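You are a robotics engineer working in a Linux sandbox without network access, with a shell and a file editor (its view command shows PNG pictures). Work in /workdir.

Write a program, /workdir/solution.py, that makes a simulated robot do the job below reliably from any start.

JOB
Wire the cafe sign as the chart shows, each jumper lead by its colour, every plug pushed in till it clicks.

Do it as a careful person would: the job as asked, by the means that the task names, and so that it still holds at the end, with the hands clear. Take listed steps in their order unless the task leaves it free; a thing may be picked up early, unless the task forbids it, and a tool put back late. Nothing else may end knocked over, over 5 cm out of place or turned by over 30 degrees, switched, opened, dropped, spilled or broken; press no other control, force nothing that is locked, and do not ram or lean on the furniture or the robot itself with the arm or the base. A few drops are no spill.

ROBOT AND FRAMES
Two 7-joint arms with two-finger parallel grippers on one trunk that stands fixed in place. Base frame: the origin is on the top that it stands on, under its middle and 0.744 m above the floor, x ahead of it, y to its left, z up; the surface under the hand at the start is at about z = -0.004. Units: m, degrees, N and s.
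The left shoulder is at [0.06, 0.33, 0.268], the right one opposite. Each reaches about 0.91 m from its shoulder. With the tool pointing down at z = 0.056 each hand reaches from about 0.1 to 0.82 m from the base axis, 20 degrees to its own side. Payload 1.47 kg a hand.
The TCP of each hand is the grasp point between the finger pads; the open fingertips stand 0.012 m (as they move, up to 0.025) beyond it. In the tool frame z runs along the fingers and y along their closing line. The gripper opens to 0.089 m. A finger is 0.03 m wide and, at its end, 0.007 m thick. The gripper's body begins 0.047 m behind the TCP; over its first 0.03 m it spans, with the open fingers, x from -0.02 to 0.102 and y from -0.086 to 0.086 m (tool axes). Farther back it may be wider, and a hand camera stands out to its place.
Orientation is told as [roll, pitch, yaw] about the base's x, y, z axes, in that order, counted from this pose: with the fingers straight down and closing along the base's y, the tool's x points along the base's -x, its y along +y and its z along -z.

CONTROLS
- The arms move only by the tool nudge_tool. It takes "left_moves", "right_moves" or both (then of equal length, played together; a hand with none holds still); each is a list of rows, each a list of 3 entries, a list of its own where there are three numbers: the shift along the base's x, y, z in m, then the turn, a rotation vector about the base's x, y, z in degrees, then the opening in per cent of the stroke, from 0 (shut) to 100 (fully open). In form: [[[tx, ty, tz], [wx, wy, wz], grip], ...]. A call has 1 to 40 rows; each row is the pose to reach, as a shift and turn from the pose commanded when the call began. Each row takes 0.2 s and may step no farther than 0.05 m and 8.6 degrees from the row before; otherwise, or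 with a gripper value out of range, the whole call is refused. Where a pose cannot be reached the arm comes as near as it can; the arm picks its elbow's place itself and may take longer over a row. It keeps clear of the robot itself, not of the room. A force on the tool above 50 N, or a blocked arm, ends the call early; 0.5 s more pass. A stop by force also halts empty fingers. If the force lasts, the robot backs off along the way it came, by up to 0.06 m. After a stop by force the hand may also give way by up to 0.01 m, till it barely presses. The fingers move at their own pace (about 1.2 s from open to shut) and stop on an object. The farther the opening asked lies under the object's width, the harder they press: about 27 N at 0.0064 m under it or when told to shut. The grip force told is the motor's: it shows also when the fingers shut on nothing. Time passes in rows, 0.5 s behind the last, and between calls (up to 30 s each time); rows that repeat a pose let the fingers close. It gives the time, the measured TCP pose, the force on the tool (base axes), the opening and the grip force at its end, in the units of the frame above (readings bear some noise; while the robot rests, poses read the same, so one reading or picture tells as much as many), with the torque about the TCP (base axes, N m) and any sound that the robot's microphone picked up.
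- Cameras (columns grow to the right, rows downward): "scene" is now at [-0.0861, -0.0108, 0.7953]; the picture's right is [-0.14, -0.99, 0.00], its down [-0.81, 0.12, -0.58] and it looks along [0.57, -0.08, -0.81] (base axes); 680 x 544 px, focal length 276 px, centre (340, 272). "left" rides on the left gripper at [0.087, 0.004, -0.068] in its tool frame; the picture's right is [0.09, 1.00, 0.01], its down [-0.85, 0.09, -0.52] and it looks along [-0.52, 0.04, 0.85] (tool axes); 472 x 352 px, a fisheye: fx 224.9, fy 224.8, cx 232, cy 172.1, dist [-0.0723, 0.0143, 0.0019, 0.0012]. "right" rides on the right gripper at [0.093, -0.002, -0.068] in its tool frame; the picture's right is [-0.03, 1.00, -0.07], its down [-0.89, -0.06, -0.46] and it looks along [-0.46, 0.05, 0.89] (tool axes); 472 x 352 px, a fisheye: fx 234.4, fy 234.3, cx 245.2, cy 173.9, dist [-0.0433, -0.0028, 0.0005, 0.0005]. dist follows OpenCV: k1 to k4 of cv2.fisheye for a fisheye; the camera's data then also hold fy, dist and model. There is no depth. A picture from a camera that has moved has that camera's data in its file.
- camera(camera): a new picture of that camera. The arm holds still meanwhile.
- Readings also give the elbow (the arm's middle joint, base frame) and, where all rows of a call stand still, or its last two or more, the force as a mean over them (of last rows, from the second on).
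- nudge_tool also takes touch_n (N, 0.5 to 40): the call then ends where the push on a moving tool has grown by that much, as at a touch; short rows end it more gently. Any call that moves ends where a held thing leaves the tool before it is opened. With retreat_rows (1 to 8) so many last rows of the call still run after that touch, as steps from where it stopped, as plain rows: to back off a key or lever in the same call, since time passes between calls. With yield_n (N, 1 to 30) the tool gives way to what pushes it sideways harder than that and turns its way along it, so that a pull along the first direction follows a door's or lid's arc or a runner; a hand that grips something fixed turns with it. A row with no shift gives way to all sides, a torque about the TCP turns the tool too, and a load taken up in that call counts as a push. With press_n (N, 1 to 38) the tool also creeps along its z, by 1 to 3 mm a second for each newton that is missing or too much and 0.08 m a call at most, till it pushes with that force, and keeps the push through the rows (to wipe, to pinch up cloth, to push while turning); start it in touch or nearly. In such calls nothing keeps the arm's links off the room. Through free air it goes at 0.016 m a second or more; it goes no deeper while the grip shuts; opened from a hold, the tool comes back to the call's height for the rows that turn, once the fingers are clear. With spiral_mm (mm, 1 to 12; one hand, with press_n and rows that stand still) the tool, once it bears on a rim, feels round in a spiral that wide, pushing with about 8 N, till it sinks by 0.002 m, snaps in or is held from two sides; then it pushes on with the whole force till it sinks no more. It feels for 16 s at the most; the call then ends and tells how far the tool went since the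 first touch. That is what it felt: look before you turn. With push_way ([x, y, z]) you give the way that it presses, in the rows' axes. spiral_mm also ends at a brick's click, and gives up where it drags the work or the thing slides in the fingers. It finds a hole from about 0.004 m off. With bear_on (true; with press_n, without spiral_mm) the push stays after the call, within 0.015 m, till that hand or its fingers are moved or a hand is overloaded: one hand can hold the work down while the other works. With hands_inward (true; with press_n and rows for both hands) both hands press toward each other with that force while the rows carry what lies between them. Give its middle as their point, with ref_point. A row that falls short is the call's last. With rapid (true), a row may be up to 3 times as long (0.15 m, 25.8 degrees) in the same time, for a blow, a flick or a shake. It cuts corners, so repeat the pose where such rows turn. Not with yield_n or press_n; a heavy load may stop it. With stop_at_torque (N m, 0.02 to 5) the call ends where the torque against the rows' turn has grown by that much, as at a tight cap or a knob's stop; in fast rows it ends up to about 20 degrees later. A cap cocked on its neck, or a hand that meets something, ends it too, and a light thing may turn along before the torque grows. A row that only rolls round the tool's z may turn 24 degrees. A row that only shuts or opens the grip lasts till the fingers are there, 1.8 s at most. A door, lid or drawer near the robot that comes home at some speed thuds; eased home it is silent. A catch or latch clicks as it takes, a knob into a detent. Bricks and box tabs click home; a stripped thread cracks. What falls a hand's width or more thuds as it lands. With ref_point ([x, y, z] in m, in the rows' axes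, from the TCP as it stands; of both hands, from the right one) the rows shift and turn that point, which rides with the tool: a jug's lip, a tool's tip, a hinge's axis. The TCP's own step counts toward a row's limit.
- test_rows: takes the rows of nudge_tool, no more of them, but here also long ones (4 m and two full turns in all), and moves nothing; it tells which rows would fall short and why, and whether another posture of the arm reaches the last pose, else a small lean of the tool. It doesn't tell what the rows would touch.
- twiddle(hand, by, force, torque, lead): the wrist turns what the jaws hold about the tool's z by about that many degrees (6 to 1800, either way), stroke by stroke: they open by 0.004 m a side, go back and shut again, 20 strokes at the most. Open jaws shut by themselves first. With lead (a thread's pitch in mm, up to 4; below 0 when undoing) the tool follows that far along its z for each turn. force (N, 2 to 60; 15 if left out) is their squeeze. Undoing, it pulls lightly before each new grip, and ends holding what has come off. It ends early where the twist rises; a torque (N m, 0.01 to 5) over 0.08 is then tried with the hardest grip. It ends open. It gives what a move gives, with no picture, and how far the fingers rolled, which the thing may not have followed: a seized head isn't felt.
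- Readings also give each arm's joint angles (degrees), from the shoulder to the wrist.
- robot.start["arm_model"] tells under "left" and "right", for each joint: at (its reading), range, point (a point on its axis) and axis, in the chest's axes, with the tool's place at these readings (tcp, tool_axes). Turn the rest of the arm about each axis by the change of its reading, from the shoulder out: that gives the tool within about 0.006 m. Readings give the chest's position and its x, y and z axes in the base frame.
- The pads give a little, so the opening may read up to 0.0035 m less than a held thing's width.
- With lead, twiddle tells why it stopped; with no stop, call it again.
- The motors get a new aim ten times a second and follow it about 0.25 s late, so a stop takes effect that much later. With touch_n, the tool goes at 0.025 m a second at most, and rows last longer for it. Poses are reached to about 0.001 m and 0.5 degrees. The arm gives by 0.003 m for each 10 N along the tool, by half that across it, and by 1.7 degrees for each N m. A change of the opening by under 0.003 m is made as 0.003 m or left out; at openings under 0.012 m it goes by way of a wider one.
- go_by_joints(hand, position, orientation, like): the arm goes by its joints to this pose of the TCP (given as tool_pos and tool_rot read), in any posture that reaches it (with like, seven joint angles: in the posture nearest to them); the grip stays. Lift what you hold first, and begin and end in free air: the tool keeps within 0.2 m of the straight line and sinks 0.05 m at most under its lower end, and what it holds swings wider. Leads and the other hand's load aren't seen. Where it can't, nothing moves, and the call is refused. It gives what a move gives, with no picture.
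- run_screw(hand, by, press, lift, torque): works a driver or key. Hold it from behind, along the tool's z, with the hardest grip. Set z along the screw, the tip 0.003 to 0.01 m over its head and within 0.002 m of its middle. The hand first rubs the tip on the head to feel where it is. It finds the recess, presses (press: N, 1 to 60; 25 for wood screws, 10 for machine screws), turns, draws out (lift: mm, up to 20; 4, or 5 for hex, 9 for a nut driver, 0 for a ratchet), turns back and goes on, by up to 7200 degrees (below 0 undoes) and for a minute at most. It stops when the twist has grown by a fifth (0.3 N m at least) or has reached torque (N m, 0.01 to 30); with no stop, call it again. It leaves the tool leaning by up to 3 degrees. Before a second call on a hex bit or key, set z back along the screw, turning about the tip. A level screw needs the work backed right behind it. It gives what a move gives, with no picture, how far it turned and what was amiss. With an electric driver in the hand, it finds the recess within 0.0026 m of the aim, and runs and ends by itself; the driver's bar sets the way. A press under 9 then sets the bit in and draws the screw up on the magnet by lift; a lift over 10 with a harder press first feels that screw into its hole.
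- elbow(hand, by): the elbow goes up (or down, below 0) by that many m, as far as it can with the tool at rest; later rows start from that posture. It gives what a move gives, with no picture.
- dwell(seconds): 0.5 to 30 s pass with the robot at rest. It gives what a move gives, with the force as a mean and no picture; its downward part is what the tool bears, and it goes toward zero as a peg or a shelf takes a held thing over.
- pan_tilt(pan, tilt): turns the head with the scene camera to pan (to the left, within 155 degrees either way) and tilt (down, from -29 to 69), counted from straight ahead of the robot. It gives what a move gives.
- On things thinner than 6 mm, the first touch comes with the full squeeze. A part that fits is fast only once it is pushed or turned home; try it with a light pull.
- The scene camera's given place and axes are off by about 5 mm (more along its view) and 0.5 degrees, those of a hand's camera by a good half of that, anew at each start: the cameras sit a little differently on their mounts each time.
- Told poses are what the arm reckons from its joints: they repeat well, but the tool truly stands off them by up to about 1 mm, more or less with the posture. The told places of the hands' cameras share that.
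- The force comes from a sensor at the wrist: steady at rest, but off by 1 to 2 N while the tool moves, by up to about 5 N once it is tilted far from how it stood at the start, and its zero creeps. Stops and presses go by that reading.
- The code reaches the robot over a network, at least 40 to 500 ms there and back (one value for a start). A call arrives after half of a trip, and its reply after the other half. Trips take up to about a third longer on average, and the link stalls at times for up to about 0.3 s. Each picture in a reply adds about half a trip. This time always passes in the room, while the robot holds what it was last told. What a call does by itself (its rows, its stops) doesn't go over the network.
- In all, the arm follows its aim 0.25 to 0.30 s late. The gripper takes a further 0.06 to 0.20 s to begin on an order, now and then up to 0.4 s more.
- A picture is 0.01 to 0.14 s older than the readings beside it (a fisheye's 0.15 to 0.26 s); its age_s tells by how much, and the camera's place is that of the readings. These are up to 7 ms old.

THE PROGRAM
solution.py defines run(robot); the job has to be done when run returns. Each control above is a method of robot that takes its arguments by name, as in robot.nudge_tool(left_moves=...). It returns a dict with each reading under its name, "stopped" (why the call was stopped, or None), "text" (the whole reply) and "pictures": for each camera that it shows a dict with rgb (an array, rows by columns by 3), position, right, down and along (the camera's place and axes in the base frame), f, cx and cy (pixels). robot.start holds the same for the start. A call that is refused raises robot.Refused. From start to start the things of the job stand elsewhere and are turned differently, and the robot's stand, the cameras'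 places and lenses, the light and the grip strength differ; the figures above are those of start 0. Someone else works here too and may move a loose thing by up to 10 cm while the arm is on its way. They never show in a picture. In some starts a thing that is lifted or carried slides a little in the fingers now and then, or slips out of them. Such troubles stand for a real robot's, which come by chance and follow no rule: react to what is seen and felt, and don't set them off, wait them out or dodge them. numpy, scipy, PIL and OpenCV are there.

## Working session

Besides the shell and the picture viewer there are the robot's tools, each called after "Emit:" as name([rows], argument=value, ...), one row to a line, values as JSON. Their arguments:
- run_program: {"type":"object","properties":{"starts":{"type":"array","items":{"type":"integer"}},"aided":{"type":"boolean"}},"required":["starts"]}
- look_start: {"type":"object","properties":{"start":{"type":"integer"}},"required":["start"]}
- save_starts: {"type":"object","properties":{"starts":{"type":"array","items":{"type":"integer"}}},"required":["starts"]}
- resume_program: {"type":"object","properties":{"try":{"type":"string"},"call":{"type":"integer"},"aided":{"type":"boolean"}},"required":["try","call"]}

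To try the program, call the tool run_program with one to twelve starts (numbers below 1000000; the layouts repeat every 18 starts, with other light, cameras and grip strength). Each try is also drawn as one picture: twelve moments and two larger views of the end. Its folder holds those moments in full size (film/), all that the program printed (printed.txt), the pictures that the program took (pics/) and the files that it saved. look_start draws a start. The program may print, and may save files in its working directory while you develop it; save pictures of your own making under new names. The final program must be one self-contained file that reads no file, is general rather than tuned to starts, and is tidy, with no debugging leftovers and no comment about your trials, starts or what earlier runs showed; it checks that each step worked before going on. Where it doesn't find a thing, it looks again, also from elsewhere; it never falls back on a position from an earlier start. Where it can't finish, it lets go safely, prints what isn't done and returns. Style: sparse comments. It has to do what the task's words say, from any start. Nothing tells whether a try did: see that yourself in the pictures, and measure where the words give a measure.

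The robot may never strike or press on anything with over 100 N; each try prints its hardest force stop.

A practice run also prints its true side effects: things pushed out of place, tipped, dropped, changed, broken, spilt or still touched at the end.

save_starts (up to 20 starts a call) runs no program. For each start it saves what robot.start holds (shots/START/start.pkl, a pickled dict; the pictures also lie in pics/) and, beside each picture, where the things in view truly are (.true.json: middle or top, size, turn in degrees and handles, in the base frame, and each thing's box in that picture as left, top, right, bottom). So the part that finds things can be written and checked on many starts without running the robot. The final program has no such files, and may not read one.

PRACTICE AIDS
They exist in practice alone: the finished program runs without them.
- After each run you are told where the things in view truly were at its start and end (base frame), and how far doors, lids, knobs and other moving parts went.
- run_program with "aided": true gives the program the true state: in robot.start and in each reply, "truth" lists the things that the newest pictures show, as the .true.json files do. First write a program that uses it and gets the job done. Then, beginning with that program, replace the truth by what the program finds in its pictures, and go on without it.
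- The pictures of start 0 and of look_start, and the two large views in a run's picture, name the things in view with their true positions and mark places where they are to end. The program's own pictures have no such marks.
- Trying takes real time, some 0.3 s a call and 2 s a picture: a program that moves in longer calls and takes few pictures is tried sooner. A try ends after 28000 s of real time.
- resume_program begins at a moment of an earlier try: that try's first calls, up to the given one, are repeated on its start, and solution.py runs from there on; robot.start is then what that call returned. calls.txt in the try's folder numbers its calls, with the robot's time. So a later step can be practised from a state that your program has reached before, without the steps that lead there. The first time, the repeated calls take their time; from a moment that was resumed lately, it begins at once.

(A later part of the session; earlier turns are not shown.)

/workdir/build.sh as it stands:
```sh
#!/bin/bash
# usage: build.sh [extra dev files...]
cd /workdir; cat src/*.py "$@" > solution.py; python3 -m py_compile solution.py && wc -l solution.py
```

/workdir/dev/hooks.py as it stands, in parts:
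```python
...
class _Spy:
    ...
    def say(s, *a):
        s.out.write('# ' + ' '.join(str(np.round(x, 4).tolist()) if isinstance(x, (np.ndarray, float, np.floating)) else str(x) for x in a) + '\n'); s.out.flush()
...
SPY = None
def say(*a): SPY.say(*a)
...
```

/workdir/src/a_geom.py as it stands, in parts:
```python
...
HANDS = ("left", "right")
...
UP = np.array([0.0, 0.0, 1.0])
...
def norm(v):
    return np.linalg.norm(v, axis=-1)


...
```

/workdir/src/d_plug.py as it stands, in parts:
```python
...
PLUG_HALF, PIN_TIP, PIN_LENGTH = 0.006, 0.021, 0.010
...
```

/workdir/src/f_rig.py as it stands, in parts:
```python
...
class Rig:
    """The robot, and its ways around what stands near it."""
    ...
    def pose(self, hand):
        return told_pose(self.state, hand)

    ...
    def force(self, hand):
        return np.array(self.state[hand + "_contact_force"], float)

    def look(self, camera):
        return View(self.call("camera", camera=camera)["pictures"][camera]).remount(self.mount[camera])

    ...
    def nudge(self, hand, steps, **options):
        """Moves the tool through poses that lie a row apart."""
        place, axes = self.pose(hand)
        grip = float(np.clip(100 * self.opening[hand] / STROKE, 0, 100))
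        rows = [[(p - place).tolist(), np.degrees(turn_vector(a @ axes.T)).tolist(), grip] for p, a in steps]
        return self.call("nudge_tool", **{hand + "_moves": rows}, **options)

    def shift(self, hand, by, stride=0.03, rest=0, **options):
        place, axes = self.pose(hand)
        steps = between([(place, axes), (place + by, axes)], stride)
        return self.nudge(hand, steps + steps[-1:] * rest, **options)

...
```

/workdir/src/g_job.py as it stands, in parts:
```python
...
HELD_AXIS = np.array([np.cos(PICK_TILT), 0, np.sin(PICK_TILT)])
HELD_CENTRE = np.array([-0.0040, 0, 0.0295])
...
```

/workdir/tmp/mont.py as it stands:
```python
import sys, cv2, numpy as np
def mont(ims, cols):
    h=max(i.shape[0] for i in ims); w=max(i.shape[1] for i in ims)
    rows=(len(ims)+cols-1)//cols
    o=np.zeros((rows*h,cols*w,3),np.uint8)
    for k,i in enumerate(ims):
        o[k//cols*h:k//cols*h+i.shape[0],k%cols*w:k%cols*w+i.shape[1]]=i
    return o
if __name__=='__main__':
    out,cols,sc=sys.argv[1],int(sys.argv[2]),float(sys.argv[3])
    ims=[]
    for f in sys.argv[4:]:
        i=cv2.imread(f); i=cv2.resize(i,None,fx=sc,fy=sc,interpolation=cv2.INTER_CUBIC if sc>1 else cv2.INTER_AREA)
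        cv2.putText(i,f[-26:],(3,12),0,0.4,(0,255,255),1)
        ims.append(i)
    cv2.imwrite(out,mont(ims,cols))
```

```bash
cd /workdir && cat > dev/tr.sh <<'E'
#!/bin/bash
# tr.sh run from to : compact trace
awk -v a=$2 -v b=$3 '$1!="#"{n=$1} n+0>=a && n+0<=b' runs/$1/trace.txt | sed 's/nudge_tool/N/; s/go_by_joints/J/; s/ left / L /; s/ right / R /; s/, /,/g; s/\b0\././g; s/ t=[0-9.None]*//; s/ q\[[^]]*\]//' | cut -c1-${4:-260}
E
chmod +x dev/tr.sh; grep "^# sign" runs/010_start*/trace.txt | cut -c1-200; dev/tr.sh 010_start0 78 116 | grep -v " J " | head -48; dev/tr.sh 010_start9 96 110 | head -18
```

```text
runs/010_start0/trace.txt:# sign left [0.5067, -0.0457, 0.0427] 0.0077 0.9938 [0.0008, 0.0027, -0.003, -0.0003, -0.0032, 0.0001] 0.0001 [10, 9, 10, 9, 9]
runs/010_start0/trace.txt:# sign right [0.5072, -0.0455, 0.0427] 0.0073 0.9939 [0.0004, -0.0013, -0.0034, -0.004, 0.0017, 0.0029] 0.0004 [10, 10, 10, 10, 10]
runs/010_start9/trace.txt:# sign left [0.4438, 0.1023, 0.0437] 0.1399 1.005 [0.0019, 0.0022, -0.0031, 0.0023, -0.0031, -0.0021] 0.0003 [10, 10, 8, 9, 10]
runs/010_start9/trace.txt:# sign right [0.4443, 0.1026, 0.0441] 0.144 1.0051 [-0.0016, 0.001, 0.0032, -0.0017, -0.0056, 0.0022] 0.0002 [10, 9, 8, 10, 8]
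79 dwell None  | [.389,-.017,.137]y-118t10 [.423,-.064,.332]y-164t38
80 N R  [.4241,-.0693,.3623] [.0,-.1,105.0] F[-.1,.1,-.1] op .0124 g26.8 | [.389,-.017,.137]y-118t10 [.423,-.065,.332]y-164t38
81 N R  [.4283,-.0758,.3063] [.1,-7.6,105.2] F[.0,.3,-.4] op .0124 g27.1 | [.388,-.016,.088]y-114t9 [.426,-.068,.277]y-164t30
82 N R  [.4686,-.128,.2687] [.0,-19.1,104.7] F[-.1,.4,-.2] op .0124 g27.6 | [.412,-.046,.065]y-109t7 [.465,-.115,.241]y-165t19
83 N R  [.506,-.1705,.2163] [-.3,-30.3,105.2] F[-.2,.3,.1] op .0124 g27.2 | [.418,-.059,.063]y-110t16 [.501,-.152,.192]y-165t8
84 N R  [.5289,-.1954,.1632] [.1,-37.6,105.0] F[-.3,.5,-.2] op .0124 g27.0 | [.415,-.061,.057]y-112t45 [.523,-.174,.142]y-165t1
85 N R  [.5606,-.2044,.1048] [.3,-38.2,104.9] F[-.2,.3,-.2] op .0124 g26.5 | [.412,-.052,.051]y-124t72 [.555,-.183,.083]y-165t0
86 camera R 
# held [.0001,-.0003,.0013] .3094
87 N R  [.5602,-.2039,.0886] [-.3,-37.9,105.3] F[.0,.7,-.2] op .0124 g26.6 | [.412,-.052,.051]y-124t72 [.555,-.183,.083]y-165t0
88 N R  [.56,-.2052,.0886] [.3,-38.1,104.4] F[-.1,.5,-.2] op .0124 g26.5 | [.412,-.052,.051]y-124t72 [.555,-.183,.083]y-165t0
# hover SUPPLY [.555,-.1839,.0427]
89 N R {'touch_n': 3} [.5604,-.205,.0834] [.3,-38.2,104.4] F[.4,1.4,.2] op .0124 g26.9 | [.412,-.052,.051]y-124t72 [.555,-.183,.083]y-165t0 {'stopped': "stopped in row 11 (right hand): the force on the tool changed by as much as was asked; the commanded pose n
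# touch above home .0089
90 N R {'press_n': 8,'spiral_mm': 5} [.5628,-.2087,.0776] [-.4,-38.7,107.0] F[1.4,7.2,7.2] op .0124 g26.4 | [.412,-.052,.051]y-124t72 [.555,-.183,.083]y-165t0 {'the right tool went since the first touch': [.002,-.0036,-.005]}
91 N R  [.563,-.2088,.0776] [-.1,-38.7,106.9] F[-2.3,3.0,8.6] op .0124 g27.0 | [.412,-.052,.051]y-124t72 [.555,-.183,.083]y-165t0
92 N R  [.5628,-.2088,.0776] [-.2,-38.6,106.9] F[-.9,3.1,8.1] op .0124 g26.9 | [.412,-.052,.051]y-124t72 [.555,-.183,.083]y-165t0
93 N R  [.5629,-.2088,.0776] [-.2,-38.6,107.0] F[-2.5,.8,11.5] op .0124 g27.6 | [.412,-.052,.051]y-124t72 [.555,-.183,.083]y-165t0
94 N R  [.5628,-.2089,.0776] [-.3,-38.7,107.0] F[-1.4,1.1,12.8] op .0124 g27.4 | [.412,-.052,.051]y-124t72 [.555,-.183,.083]y-165t0
95 N R  [.5627,-.2089,.0775] [-.4,-38.8,107.0] F[-1.3,-1.0,15.8] op .0124 g26.6 | [.412,-.052,.051]y-124t72 [.555,-.183,.083]y-165t0
96 N R  [.5628,-.209,.0774] [-.5,-38.9,107.0] F[-2.3,-1.6,19.1] op .0124 g26.9 | [.412,-.052,.051]y-124t72 [.555,-.183,.083]y-165t0
97 N R  [.5626,-.2091,.0773] [-.8,-39.0,107.1] F[.0,.7,18.2] op .0124 g26.4 | [.412,-.052,.051]y-124t72 [.555,-.183,.083]y-165t0
98 N R  [.5626,-.2091,.0773] [-.8,-39.0,107.1] F[-1.8,-1.4,21.6] op .0124 g27.2 | [.412,-.052,.051]y-124t72 [.555,-.183,.083]y-165t0
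99 N R  [.5626,-.2092,.0772] [-.9,-39.2,107.2] F[-1.7,.0,23.1] op .0124 g26.6 | [.412,-.052,.051]y-124t72 [.555,-.183,.083]y-165t0
100 N R  [.5624,-.2093,.0772] [-1.1,-39.3,107.3] F[-1.1,-.4,25.8] op .0124 g26.3 | [.412,-.052,.051]y-124t72 [.555,-.183,.083]y-165t0
101 N R  [.5623,-.2094,.0771] [-1.4,-39.4,107.3] F[-.3,-.5,28.8] op .0124 g27.2 | [.412,-.052,.051]y-124t72 [.555,-.183,.083]y-165t0
102 N R  [.5623,-.2095,.077] [-1.4,-39.5,107.4] F[-.3,-.5,30.2] op .0124 g27.3 | [.412,-.052,.051]y-124t72 [.555,-.183,.083]y-165t0
103 N R  [.5624,-.2096,.0759] [-1.6,-39.6,107.4] F[.5,-.6,32.6] op .0124 g26.5 | [.412,-.052,.051]y-124t72 [.555,-.183,.083]y-165t0
104 N R  [.5617,-.2096,.0715] [-1.1,-38.9,107.0] F[1.7,.0,28.2] op .0124 g27.1 | [.412,-.052,.051]y-124t72 [.555,-.183,.083]y-165t0
105 N R  [.5617,-.2096,.0714] [-1.1,-38.9,106.9] F[.2,-.1,31.4] op .0124 g26.6 | [.412,-.052,.051]y-124t72 [.555,-.183,.083]y-165t0
106 N R  [.5618,-.2097,.0714] [-1.0,-39.0,106.9] F[-1.5,-.4,35.0] op .0124 g27.4 | [.412,-.052,.051]y-124t72 [.555,-.183,.083]y-165t0
107 N R  [.5617,-.2097,.0714] [-1.1,-39.0,107.0] F[-.5,-.8,37.6] op .0124 g27.3 | [.412,-.052,.051]y-124t72 [.555,-.183,.083]y-165t0
108 N R  [.5617,-.2096,.0714] [-1.1,-39.0,107.0] F[-.9,-.7,39.5] op .0124 g26.8 | [.412,-.052,.051]y-124t72 [.555,-.183,.083]y-165t0
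# clicked False [.0012,-.0051,-.0031]
109 N R  [.5614,-.2096,.0716] [-1.6,-38.6,107.2] F[9.1,4.6,21.3] op .0124 g26.7 | [.412,-.052,.051]y-124t72 [.555,-.183,.083]y-165t0
110 N R  [.5617,-.2094,.0716] [-.9,-38.5,106.8] F[4.3,.8,13.3] op .0124 g26.4 | [.412,-.052,.051]y-124t72 [.555,-.183,.083]y-165t0
111 N R  [.5618,-.2093,.0717] [-.6,-38.3,106.6] F[4.1,1.8,7.7] op .0124 g26.7 | [.412,-.052,.051]y-124t72 [.555,-.183,.083]y-165t0
112 N R  [.5619,-.2092,.0718] [-.3,-38.2,106.6] F[2.9,1.8,4.6] op .0124 g27.0 | [.412,-.052,.051]y-124t72 [.555,-.183,.083]y-165t0
113 N R  [.5618,-.2089,.0719] [.1,-37.8,106.5] F[1.6,-.8,2.7] op .0124 g27.1 | [.412,-.052,.051]y-124t72 [.555,-.183,.083]y-165t0
114 N R  [.5612,-.2089,.0712] [.0,-37.9,106.5] F[.7,.7,3.5] op .0273 g0.0 | [.412,-.052,.051]y-124t72 [.555,-.183,.083]y-165t0
115 N R  [.571,-.2456,.1995] [.1,-38.0,105.2] F[-.1,.2,-.2] op .0275 g0.1 | [.412,-.052,.051]y-124t72 [.555,-.183,.083]y-165t0
# Traceback (most recent call last):
96 N R  [.5229,-.0531,.0787] [-1.8,-39.3,120.4] F[-.9,-1.7,30.1] op .0127 g26.6 | [.512,-.033,.059]y28t9 [.341,.1,.051]y54t85
97 N R  [.5234,-.0534,.0781] [-1.8,-39.4,120.5] F[-1.9,-2.5,33.5] op .0127 g27.2 | [.512,-.033,.059]y29t10 [.341,.1,.051]y55t85
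98 N R  [.5235,-.0535,.0777] [-2.0,-39.4,120.5] F[-1.1,-2.2,34.6] op .0125 g26.9 | [.512,-.033,.059]y29t10 [.342,.1,.05]y55t87
99 N R  [.5234,-.0536,.0768] [-2.2,-39.5,120.6] F[.0,-2.0,36.4] op .0125 g26.6 | [.512,-.033,.059]y29t11 [.342,.1,.05]y55t86
100 N R  [.5234,-.0544,.0729] [-1.6,-38.8,120.0] F[.1,-1.3,33.8] op .0127 g26.5 | [.511,-.032,.059]y28t7 [.342,.099,.05]y54t89
101 N R  [.5234,-.0544,.0729] [-1.6,-38.8,120.0] F[-.9,-2.2,37.5] op .0127 g27.1 | [.511,-.032,.059]y28t7 [.342,.099,.05]y54t89
102 N R  [.5233,-.0544,.0729] [-1.7,-38.8,120.1] F[.2,-1.9,38.7] op .0127 g27.3 | [.511,-.032,.059]y28t7 [.342,.099,.05]y54t89
# clicked False [.0014,-.0064,-.003]
103 N R  [.5229,-.0544,.0731] [-2.3,-38.4,120.2] F[8.6,2.9,17.9] op .0127 g27.0 | [.511,-.032,.059]y28t7 [.342,.099,.05]y54t90
104 N R  [.523,-.0542,.0732] [-1.8,-38.2,119.8] F[7.0,1.5,10.5] op .0127 g26.6 | [.511,-.032,.059]y28t7 [.342,.099,.05]y54t90
105 N R  [.5231,-.054,.0733] [-1.2,-38.0,119.6] F[5.1,-.1,7.0] op .0127 g27.3 | [.511,-.032,.059]y28t6 [.342,.099,.05]y54t90
106 N R  [.523,-.0535,.0736] [-.7,-37.9,119.4] F[2.8,-1.0,5.1] op .0127 g27.2 | [.511,-.032,.059]y28t6 [.342,.099,.05]y54t90
107 N R  [.5231,-.0534,.0737] [-.4,-37.8,119.3] F[2.6,-1.2,2.4] op .0127 g27.1 | [.511,-.032,.059]y28t6 [.342,.099,.05]y54t90
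108 N R  [.5214,-.0537,.0727] [.1,-38.1,118.9] F[-.7,-1.9,4.4] op .0265 g0.0 | [.511,-.032,.059]y28t5 [.342,.099,.05]y54t90
109 N R  [.5425,-.0851,.1992] [-.2,-37.9,120.3] F[-.2,-1.6,.0] op .0265 g0.1 | [.511,-.031,.059]y28t5 [.342,.099,.05]y54t90
# Traceback (most recent call last):
```

```bash
cd /workdir && dev/tr.sh 010_start9 64 95 230 | grep -v " J " | head -36; python3 tmp/mont.py tmp/a.png 3 1.1 $(ls runs/010_start0/pics/*.png | tail -3) $(ls runs/010_start9/pics/*.png | tail -3)
```

```text
64 camera R 
# found [([.59,-.242,.007],[.094,-.36,-.037],-8,-.0),([.362,-.33,.007],[-.143,-.414,-.037],-164,-.0)]
# pick red R [.59,-.242,.007] -8.0 [inf,.19,inf,.41]
# plan red R SUPPLY lean -60.0 spot [.3648,.091,.0501] [-.08,-.0,.006] 134.2481 .8435 .6159
67 N R  [.5695,-.2392,.0537] [-.1,52.2,171.9] F[-1.1,.0,.9] op .0265 g0.0 | [.59,-.242,.007]y82t90 [.362,-.33,.007]y106t90
68 camera R 
69 N R  [.5697,-.2389,.0332] [.0,52.2,171.9] F[-1.0,.0,1.0] op .0265 g0.1 | [.59,-.242,.007]y82t90 [.362,-.33,.007]y106t90
70 N R {'touch_n': 3} [.5693,-.2389,.0278] [-.1,52.1,171.9] F[-.9,-.1,1.9] op .0265 g0.1 | [.59,-.242,.007]y82t90 [.362,-.33,.007]y107t90 {'stopped': "stopped in row 9 (right hand): the force on the tool changed by as much as was 
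71 N R  [.5692,-.2389,.0289] [-.1,52.1,171.9] F[-.7,.1,1.1] op .0265 g0.2 | [.59,-.242,.007]y82t90 [.362,-.33,.007]y107t90
72 N R  [.5692,-.2389,.0288] [-.1,52.1,171.9] F[-.7,.1,1.1] op .0125 g27.0 | [.59,-.242,.007]y82t90 [.362,-.33,.007]y107t90
73 camera R 
# held [-.0003,.0002,.0005] .1023
74 N R  [.4805,-.2873,.3636] [.0,.1,172.0] F[.3,-.1,-.3] op .0125 g27.0 | [.476,-.286,.333]y82t38 [.382,-.319,.148]y105t14
77 dwell None  | [.368,.073,.333]y30t38 [.332,.127,.135]y43t4
78 N R  [.3685,.0718,.3633] [-.2,-.2,120.0] F[-.1,-.1,-.6] op .0125 g26.5 | [.366,.075,.332]y30t38 [.331,.127,.134]y43t4
79 N R  [.3753,.0642,.3076] [.3,-7.7,120.0] F[.3,-.5,-.3] op .0125 g27.2 | [.371,.071,.277]y30t30 [.33,.127,.084]y44t4
80 N R  [.4212,.0175,.2703] [-.3,-18.9,120.1] F[.2,-1.0,-.2] op .0125 g27.4 | [.414,.029,.242]y30t19 [.354,.101,.064]y48t10
81 N R  [.4626,-.0198,.2174] [.2,-30.4,120.1] F[.0,-1.4,-.2] op .0125 g27.0 | [.453,-.003,.193]y30t8 [.357,.091,.063]y46t28
82 N R  [.4871,-.0414,.1657] [-.1,-37.9,120.0] F[-.4,-1.8,-.2] op .0125 g26.6 | [.476,-.022,.143]y30t1 [.356,.089,.057]y48t55
83 N R  [.5216,-.0492,.1051] [.0,-37.9,119.9] F[-.1,-1.8,.0] op .0125 g26.4 | [.511,-.03,.083]y30t0 [.357,.085,.052]y43t80
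84 camera R 
# held [-.0001,.0005,.0017] .9
85 N R  [.522,-.0472,.0901] [.2,-38.2,119.8] F[-.2,-1.8,-.1] op .0125 g26.5 | [.511,-.028,.068]y30t0 [.345,.094,.05]y49t90
86 N R  [.5224,-.0483,.0901] [.2,-38.2,119.8] F[-.3,-1.8,-.1] op .0125 g27.0 | [.511,-.029,.068]y30t0 [.345,.094,.05]y50t90
# hover SUPPLY [.5112,-.0295,.0441]
87 N R {'touch_n': 3} [.5227,-.0478,.0855] [.2,-38.2,119.8] F[-.2,-1.5,.6] op .0125 g26.9 | [.511,-.029,.064]y30t0 [.345,.095,.05]y50t90 {'stopped': "stopped in row 10 (right hand): the force on the tool changed by as much as was 
# touch above home .0096
88 N R {'press_n': 8,'spiral_mm': 5} [.522,-.0526,.0805] [-.8,-38.4,119.7] F[-.9,-3.4,11.2] op .0127 g26.9 | [.511,-.033,.061]y27t8 [.34,.1,.05]y53t86 {'the right tool went since the first touch': [-.0005,-.0048,-.0047]}
89 N R  [.5225,-.0525,.0803] [-.8,-38.6,119.8] F[-1.8,-3.7,13.1] op .0127 g26.6 | [.511,-.032,.06]y28t8 [.34,.1,.05]y54t85
90 N R  [.5228,-.0526,.0799] [-.7,-38.6,119.7] F[-1.8,-3.8,16.0] op .0127 g27.1 | [.512,-.032,.06]y28t8 [.34,.1,.05]y54t85
91 N R  [.5228,-.0527,.0795] [-1.0,-38.8,119.9] F[-1.4,-2.6,18.7] op .0127 g27.0 | [.512,-.032,.06]y28t8 [.34,.1,.05]y54t85
92 N R  [.5228,-.0527,.0791] [-1.0,-38.9,120.0] F[-2.0,-2.8,20.5] op .0127 g26.6 | [.512,-.032,.06]y28t9 [.34,.1,.05]y54t85
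93 N R  [.5227,-.0529,.079] [-1.3,-39.0,120.2] F[-1.2,-1.4,22.2] op .0127 g26.2 | [.512,-.032,.059]y28t9 [.34,.1,.05]y54t85
94 N R  [.5227,-.053,.0789] [-1.5,-39.1,120.3] F[-.6,-1.2,25.1] op .0127 g26.9 | [.512,-.032,.059]y28t9 [.34,.1,.05]y54t85
95 N R  [.5229,-.053,.0788] [-1.6,-39.3,120.4] F[-1.8,-1.9,28.8] op .0127 g26.6 | [.512,-.033,.059]y28t9 [.341,.1,.05]y54t85
```

View /workdir/tmp/a.png

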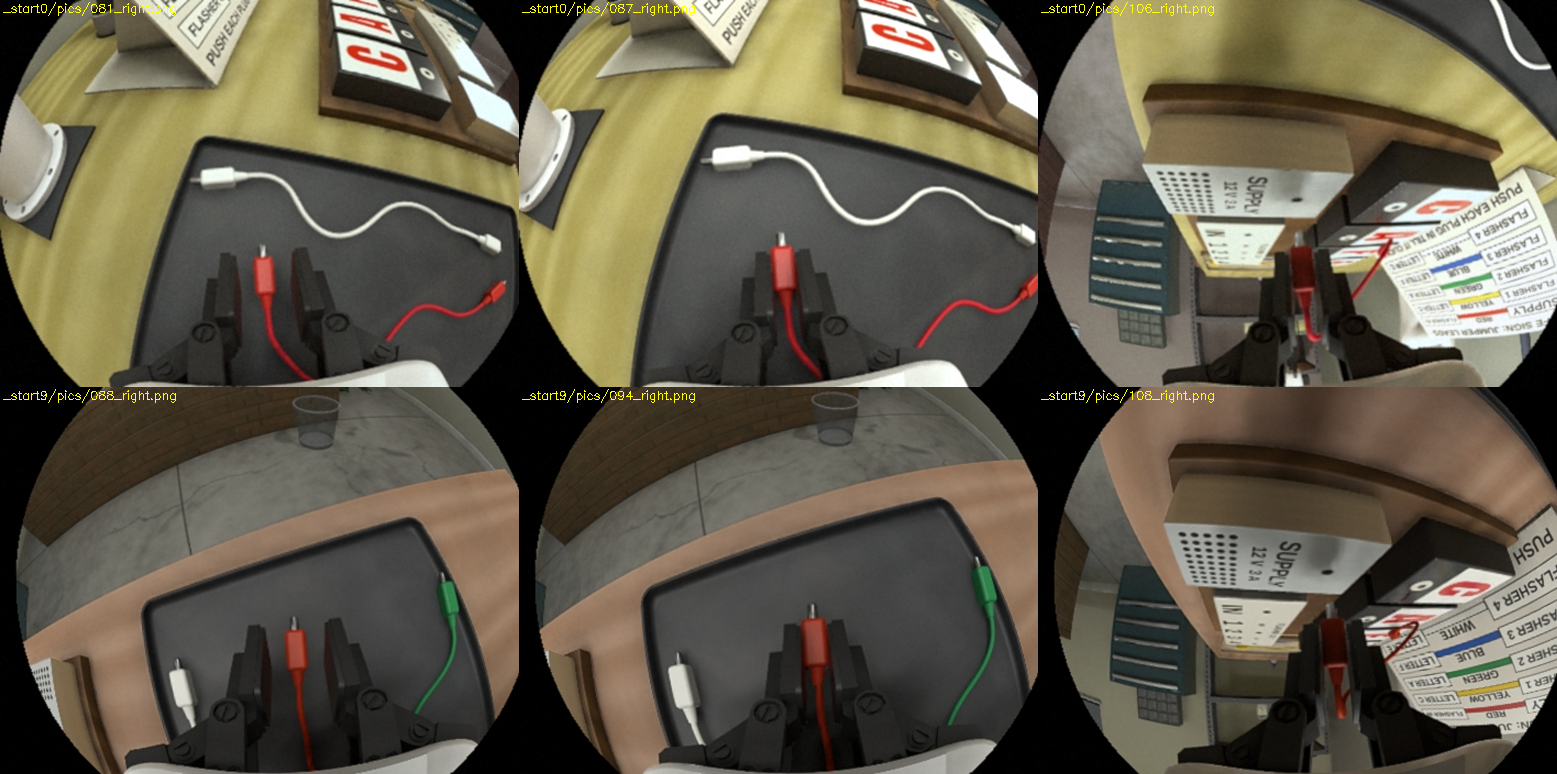

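```bash
cd /workdir && sed -n '105,113p' runs/010_start9/calls.txt; grep -n "^8[4-7] " runs/010_start9/trace.txt | cut -c1-50; cat > dev/resume.py <<'E'

def resumed_rig(robot):
    rig = Rig.__new__(Rig); rig.robot = robot; rig.state = dict(robot.start)
    rig.opening = {h: 0 if robot.start[h + '_grasp_force'] > 5 else robot.start[h + '_opening'] for h in HANDS}
    rig.mount = {c: np.zeros(6) for c in (*HANDS, 'scene')}
    return rig
E
cat > dev/e6.py <<'E'

def run(robot):
    rig = resumed_rig(robot); h = 'right'; SPY.colour = 'red'
    p0, R = rig.pose(h); f0 = rig.force(h); rig.look(h)
    for dx in (0, -0.8, -1.6, 0.8, 1.6):
        for dy in (0, -0.8, -1.6, -2.4, 0.8):
            p = p0 + [dx / 1000, dy / 1000, -0.002]
            rig.shift(h, (p[2] - rig.pose(h)[0][2] + 0.002) * UP, rest=1)
            rig.nudge(h, [(p, R)] * 3)
            a = rig.pose(h)
            rig.shift(h, -0.0055 * UP, 0.001, rest=2)
            b = rig.pose(h)
            tip = lambda x: ((x[0] - p0 + (x[1] - R) @ (HELD_CENTRE + PIN_TIP * HELD_AXIS)) * 1000).round(1)
            say('peck', dx, dy, tip(a), tip(b), (rig.force(h) - f0).round(1), [t['tilt'] for t in SPY.truth['red'] if 'tilt' in t])
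E
./build.sh dev/resume.py dev/e6.py dev/hooks.py
```

```text
105 199.5 s nudge_tool
106 201.0 s nudge_tool
107 202.5 s nudge_tool
108 204.4 s nudge_tool
109 206.5 s nudge_tool
92:84 t=None camera right 
94:85 t=152.1 nudge_tool right  [0.522, -0.0472, 0
95:86 t=153.6 nudge_tool right  [0.5224, -0.0483, 
97:87 t=156.4 nudge_tool right {'touch_n': 3} [0.5
1005 solution.py
```

Emit:
resume_program(try="runs/010_start9", call=86, aided=true)

```text
start 9: the program ran to its end; ended at 287 s after 76 calls; force stops 0; side effects: jumper red a is still touched; picture: runs/011_start9/film.png
truly, at the start (base frame, m): red jumper lead middle [0.476, -0.279, 0.004]; red jumper plug middle [0.59, -0.242, 0.007], turned 82.0 degrees; red jumper plug middle [0.362, -0.33, 0.007], turned 106.0 degrees; yellow jumper lead middle [0.352, 0.499, 0.004]; yellow jumper plug middle [0.476, 0.497, 0.007], turned 102.0 degrees; yellow jumper plug middle [0.225, 0.475, 0.007], turned 113.0 degrees; green jumper lead middle [0.476, -0.314, 0.005]; green jumper plug middle [0.594, -0.359, 0.007], turned 81.0 degrees; green jumper plug middle [0.35, -0.297, 0.007], turned 101.0 degrees; blue jumper lead middle [0.362, 0.395, 0.004]; blue jumper plug middle [0.485, 0.411, 0.007], turned 108.0 degrees; blue jumper plug middle [0.245, 0.416, 0.007], turned 68.0 degrees; white jumper lead middle [0.453, -0.202, 0.004]; white jumper plug middle [0.577, -0.166, 0.008], turned 96.0 degrees; white jumper plug middle [0.336, -0.19, 0.007], turned 83.0 degrees; wiring chart middle [0.203, 0.038, 0.13], turned 99.0 degrees
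truly, at the end (base frame, m): red jumper lead middle [0.441, 0.024, 0.074]; red jumper plug middle [0.513, -0.028, 0.064], turned 30.0 degrees; red jumper plug middle [0.342, 0.097, 0.05], turned 52.0 degrees; yellow jumper lead middle [0.352, 0.499, 0.004]; yellow jumper plug middle [0.476, 0.497, 0.007], turned 102.0 degrees; yellow jumper plug middle [0.225, 0.475, 0.007], turned 113.0 degrees; green jumper lead middle [0.478, -0.315, 0.004]; green jumper plug middle [0.595, -0.359, 0.007], turned 84.0 degrees; green jumper plug middle [0.353, -0.291, 0.007], turned 95.0 degrees; blue jumper lead middle [0.362, 0.395, 0.004]; blue jumper plug middle [0.485, 0.411, 0.007], turned 108.0 degrees; blue jumper plug middle [0.245, 0.416, 0.007], turned 68.0 degrees; white jumper lead middle [0.453, -0.202, 0.004]; white jumper plug middle [0.578, -0.166, 0.008], turned 97.0 degrees; white jumper plug middle [0.336, -0.19, 0.007], turned 83.0 degrees; cafe sign board middle [0.443, 0.102, 0.02], turned 98.0 degrees
```

```bash
cd /workdir && grep "^#" runs/011_start9/trace.txt
```

```text
# peck 0 0 [0.1, 0.1, -2.2] [0.4, 0.4, -5.0] [0.3, 0.4, 4.6] [0, 90]
# peck 0 -0.8 [0.9, 0.1, -1.5] [1.0, 0.1, -4.7] [-0.2, 0.0, 5.8] [1, 90]
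# peck 0 -1.6 [0.5, -1.7, -2.6] [0.7, -1.6, -4.6] [-2.0, -0.9, 6.5] [0, 90]
# peck 0 -2.4 [0.9, -1.5, -2.0] [1.1, -1.3, -4.3] [-0.4, -0.1, 5.8] [0, 90]
# peck 0 0.8 [0.5, 0.9, -1.9] [1.1, 0.7, -4.5] [-0.7, -0.1, 6.0] [0, 90]
# peck -0.8 0 [-0.6, 0.2, -1.6] [-0.5, 0.3, -5.0] [0.5, 0.3, 3.8] [0, 90]
# peck -0.8 -0.8 [-0.6, 0.0, -2.0] [-0.1, 0.8, -5.0] [-0.7, -0.8, 5.1] [0, 90]
# peck -0.8 -1.6 [-0.8, -1.2, -1.7] [-0.6, -1.3, -4.6] [-0.3, -0.3, 4.0] [0, 90]
# peck -0.8 -2.4 [-0.8, -2.8, -2.1] [0.1, -1.9, -4.5] [0.1, 0.0, 5.6] [0, 90]
# peck -0.8 0.8 [-0.5, 0.7, -2.2] [0.0, 0.9, -4.7] [-0.1, 0.0, 5.2] [0, 90]
# peck -1.6 0 [-1.1, 0.7, -1.8] [-0.7, 0.6, -4.9] [-1.0, -0.3, 5.6] [0, 90]
# peck -1.6 -0.8 [-1.2, -0.9, -1.3] [-0.5, -0.5, -5.4] [0.4, 0.3, 4.2] [0, 90]
# peck -1.6 -1.6 [-1.5, -1.0, -1.4] [-0.5, -0.8, -5.0] [0.1, 0.5, 3.9] [0, 90]
# peck -1.6 -2.4 [-1.1, -2.5, -2.1] [-0.5, -1.9, -4.4] [0.2, 0.0, 4.4] [0, 90]
# peck -1.6 0.8 [-1.4, 1.0, -2.5] [-0.3, 0.9, -4.7] [-0.2, -0.1, 5.1] [0, 90]
# peck 0.8 0 [1.0, 0.3, -1.7] [1.5, 0.4, -4.2] [-2.0, -1.4, 6.1] [0, 90]
# peck 0.8 -0.8 [0.8, -1.1, -2.5] [0.9, -0.4, -4.8] [0.1, 0.0, 4.8] [0, 90]
# peck 0.8 -1.6 [1.4, -1.7, -1.8] [1.8, -1.7, -3.6] [-2.0, -1.3, 5.8] [0, 90]
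# peck 0.8 -2.4 [1.1, -2.8, -1.9] [1.2, -2.4, -3.8] [-0.4, 0.0, 5.3] [0, 90]
# peck 0.8 0.8 [0.8, 1.1, -1.8] [1.4, 1.1, -4.2] [-2.1, -1.2, 6.2] [1, 90]
# peck 1.6 0 [1.3, 0.6, -2.0] [1.6, 0.8, -4.1] [-0.2, -0.5, 5.4] [0, 90]
# peck 1.6 -0.8 [1.9, -0.2, -1.1] [2.5, -0.2, -3.6] [-2.5, -1.1, 6.6] [0, 90]
# peck 1.6 -1.6 [1.2, -2.0, -1.9] [1.7, -1.8, -3.8] [-1.8, -1.3, 6.0] [1, 90]
# peck 1.6 -2.4 [1.9, -2.5, -1.7] [2.2, -2.6, -3.3] [-3.1, -1.3, 8.1] [0, 90]
# peck 1.6 0.8 [1.6, 1.4, -2.2] [1.9, 1.3, -3.9] [-2.7, -1.8, 7.5] [0, 90]
# cpu 0.3107
```

```bash
cd /workdir && cat > dev/e6.py <<'E'

def run(robot):
    rig = resumed_rig(robot); h = 'right'; SPY.colour = 'red'
    p0, R = rig.pose(h); f0 = rig.force(h); rig.look(h)
    tip = lambda x: ((x[0] - p0 + (x[1] - R) @ (HELD_CENTRE + PIN_TIP * HELD_AXIS)) * 1000).round(1)
    for dx, dy, lim in ((-0.7, -0.7, 12), (0.8, -0.7, 12), (-0.7, 1.3, 12), (-3.2, -0.7, 12), (-0.7, -4.5, 12), (-0.7, -0.7, 36)):
        p = p0 + [dx / 1000, dy / 1000, -0.001]
        for _ in range(2): rig.nudge(h, [(p, R)] * 3)
        say('peck', dx, dy, tip(rig.pose(h)))
        rig.shift(h, -0.005 * UP, 0.001, rest=2); drift = np.zeros(3)
        for k in range(40):
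            f = rig.force(h) - f0
            say('  ', tip(rig.pose(h)), f.round(1), [t['tilt'] for t in SPY.truth['red'] if 'tilt' in t][0])
            if f[2] > lim: break
            aside = f * (1, 1, 0); drift += 0.00005 * aside
            r = rig.shift(h, 0.00025 * aside + (norm(aside) < 3) * (drift - 0.0018 * UP), rest=2)
            if r.get('heard'): say(r['heard'], tip(rig.pose(h))); return
        while rig.pose(h)[0][2] < p0[2] - 0.002:
            rig.shift(h, 0.00025 * (rig.force(h) - f0) * (1, 1, 0) + 0.003 * UP, rest=2)
E
./build.sh dev/resume.py dev/e6.py dev/hooks.py
```

```text
1010 solution.py
```

Emit:
resume_program(try="runs/010_start9", call=86, aided=true)

```text
start 9: the program ran to its end; ended at 261 s after 68 calls; force stops 0; side effects: jumper red a is still touched; picture: runs/012_start9/film.png
truly, at the start (base frame, m): red jumper lead middle [0.476, -0.279, 0.004]; red jumper plug middle [0.59, -0.242, 0.007], turned 82.0 degrees; red jumper plug middle [0.362, -0.33, 0.007], turned 106.0 degrees; yellow jumper lead middle [0.352, 0.499, 0.004]; yellow jumper plug middle [0.476, 0.497, 0.007], turned 102.0 degrees; yellow jumper plug middle [0.225, 0.475, 0.007], turned 113.0 degrees; green jumper lead middle [0.476, -0.314, 0.005]; green jumper plug middle [0.594, -0.359, 0.007], turned 81.0 degrees; green jumper plug middle [0.35, -0.297, 0.007], turned 101.0 degrees; blue jumper lead middle [0.362, 0.395, 0.004]; blue jumper plug middle [0.485, 0.411, 0.007], turned 108.0 degrees; blue jumper plug middle [0.245, 0.416, 0.007], turned 68.0 degrees; white jumper lead middle [0.453, -0.202, 0.004]; white jumper plug middle [0.577, -0.166, 0.008], turned 96.0 degrees; white jumper plug middle [0.336,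 -0.19, 0.007], turned 83.0 degrees; wiring chart middle [0.203, 0.038, 0.13], turned 99.0 degrees
truly, at the end (base frame, m): red jumper lead middle [0.439, 0.023, 0.069]; red jumper plug middle [0.511, -0.03, 0.056], turned 30.0 degrees; red jumper plug middle [0.341, 0.098, 0.05], turned 51.0 degrees; yellow jumper lead middle [0.352, 0.499, 0.004]; yellow jumper plug middle [0.476, 0.497, 0.007], turned 102.0 degrees; yellow jumper plug middle [0.225, 0.475, 0.007], turned 113.0 degrees; green jumper lead middle [0.478, -0.315, 0.004]; green jumper plug middle [0.353, -0.291, 0.007], turned 95.0 degrees; blue jumper lead middle [0.362, 0.395, 0.004]; blue jumper plug middle [0.485, 0.411, 0.007], turned 108.0 degrees; blue jumper plug middle [0.245, 0.416, 0.007], turned 68.0 degrees; white jumper lead middle [0.453, -0.202, 0.004]; white jumper plug middle [0.578, -0.166, 0.008], turned 97.0 degrees; white jumper plug middle [0.336, -0.19, 0.007], turned 83.0 degrees; cafe sign board middle [0.443, 0.102, 0.02], turned 98.0 degrees; black parts tray middle [0.489, -0.268, 0.004], turned 96.0 degrees
```

```bash
cd /workdir && grep "^#" runs/012_start9/trace.txt | sed 's/, /,/g' | tr -d '#\n' | sed 's/peck/\npeck/g'
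```

```text
 
peck -0.7 -0.7 [-0.7,-1.1,-1.1]    [-0.3,-0.7,-4.4] [0.0,0.0,2.9] 0    [-0.0,-0.7,-5.1] [-0.5,-0.1,5.0] 0    [0.2,-0.6,-5.6] [-0.3,0.0,6.7] 0    [0.4,-0.6,-5.9] [-1.2,-0.4,9.1] 0    [0.0,-0.4,-6.9] [-0.4,-0.1,10.2] 0    [0.0,-0.3,-7.5] [-1.6,-0.7,13.5] 1 
peck 0.8 -0.7 [0.9,-1.3,-1.7]    [1.5,-1.0,-4.2] [-0.8,-0.6,3.3] 0    [1.4,-0.6,-4.5] [-0.8,-0.5,6.8] 0    [1.4,-0.7,-4.5] [-1.6,-1.3,9.2] 0    [1.4,-0.7,-4.5] [-1.2,-0.2,12.1] 1 
peck -0.7 1.3 [-0.2,2.1,-1.2]    [-0.0,2.1,-3.7] [0.4,-0.1,4.0] 0    [0.1,2.0,-3.7] [-2.6,-1.9,8.6] 0    [-0.0,2.1,-3.7] [-1.3,-1.3,8.1] 0    [0.3,1.0,-4.7] [0.4,-0.3,7.1] 0    [0.3,1.0,-4.7] [-0.4,-0.9,10.5] 1    [0.3,1.0,-4.7] [-2.1,-1.7,14.5] 1 
peck -3.2 -0.7 [-3.9,0.1,-1.2]    [-3.7,-0.0,-3.2] [-1.1,-0.6,4.6] 1    [-3.7,-0.0,-3.2] [-2.5,-1.3,8.6] 1    [-3.6,-0.0,-3.2] [-2.3,-0.3,11.6] 1    [-3.6,-0.1,-3.2] [-2.1,-1.5,14.6] 0 
peck -0.7 -4.5 [-0.6,-5.2,-1.7]    [-0.5,-4.9,-3.5] [-2.2,-1.1,6.8] 0    [-0.4,-5.0,-3.4] [-1.9,-1.1,9.6] 0    [-0.5,-4.9,-3.4] [-2.5,-1.5,11.4] 0    [-0.4,-5.0,-3.5] [-0.4,-0.9,13.2] 0 
peck -0.7 -0.7 [-0.7,-0.6,-0.6]    [-0.8,-0.9,-4.4] [1.0,0.5,2.4] 0    [-1.0,-0.4,-5.1] [-0.4,-0.1,4.8] 0    [-0.4,-0.2,-6.3] [-0.6,-0.3,7.3] 0    [-0.2,-0.2,-6.7] [0.4,-0.2,8.5] 0    [-0.1,-0.2,-6.9] [-0.8,-0.8,11.2] 0    [-0.1,-0.1,-7.2] [-1.4,-1.3,12.9] 1    [-0.1,-0.2,-7.6] [-1.0,-1.4,14.8] 1    [-0.0,-0.1,-8.4] [-1.5,-0.7,17.6] 1    [-0.0,-0.2,-8.9] [-0.8,-0.4,18.8] 1 snap [0.1,-0.3,-12.4] cpu 0.252
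```

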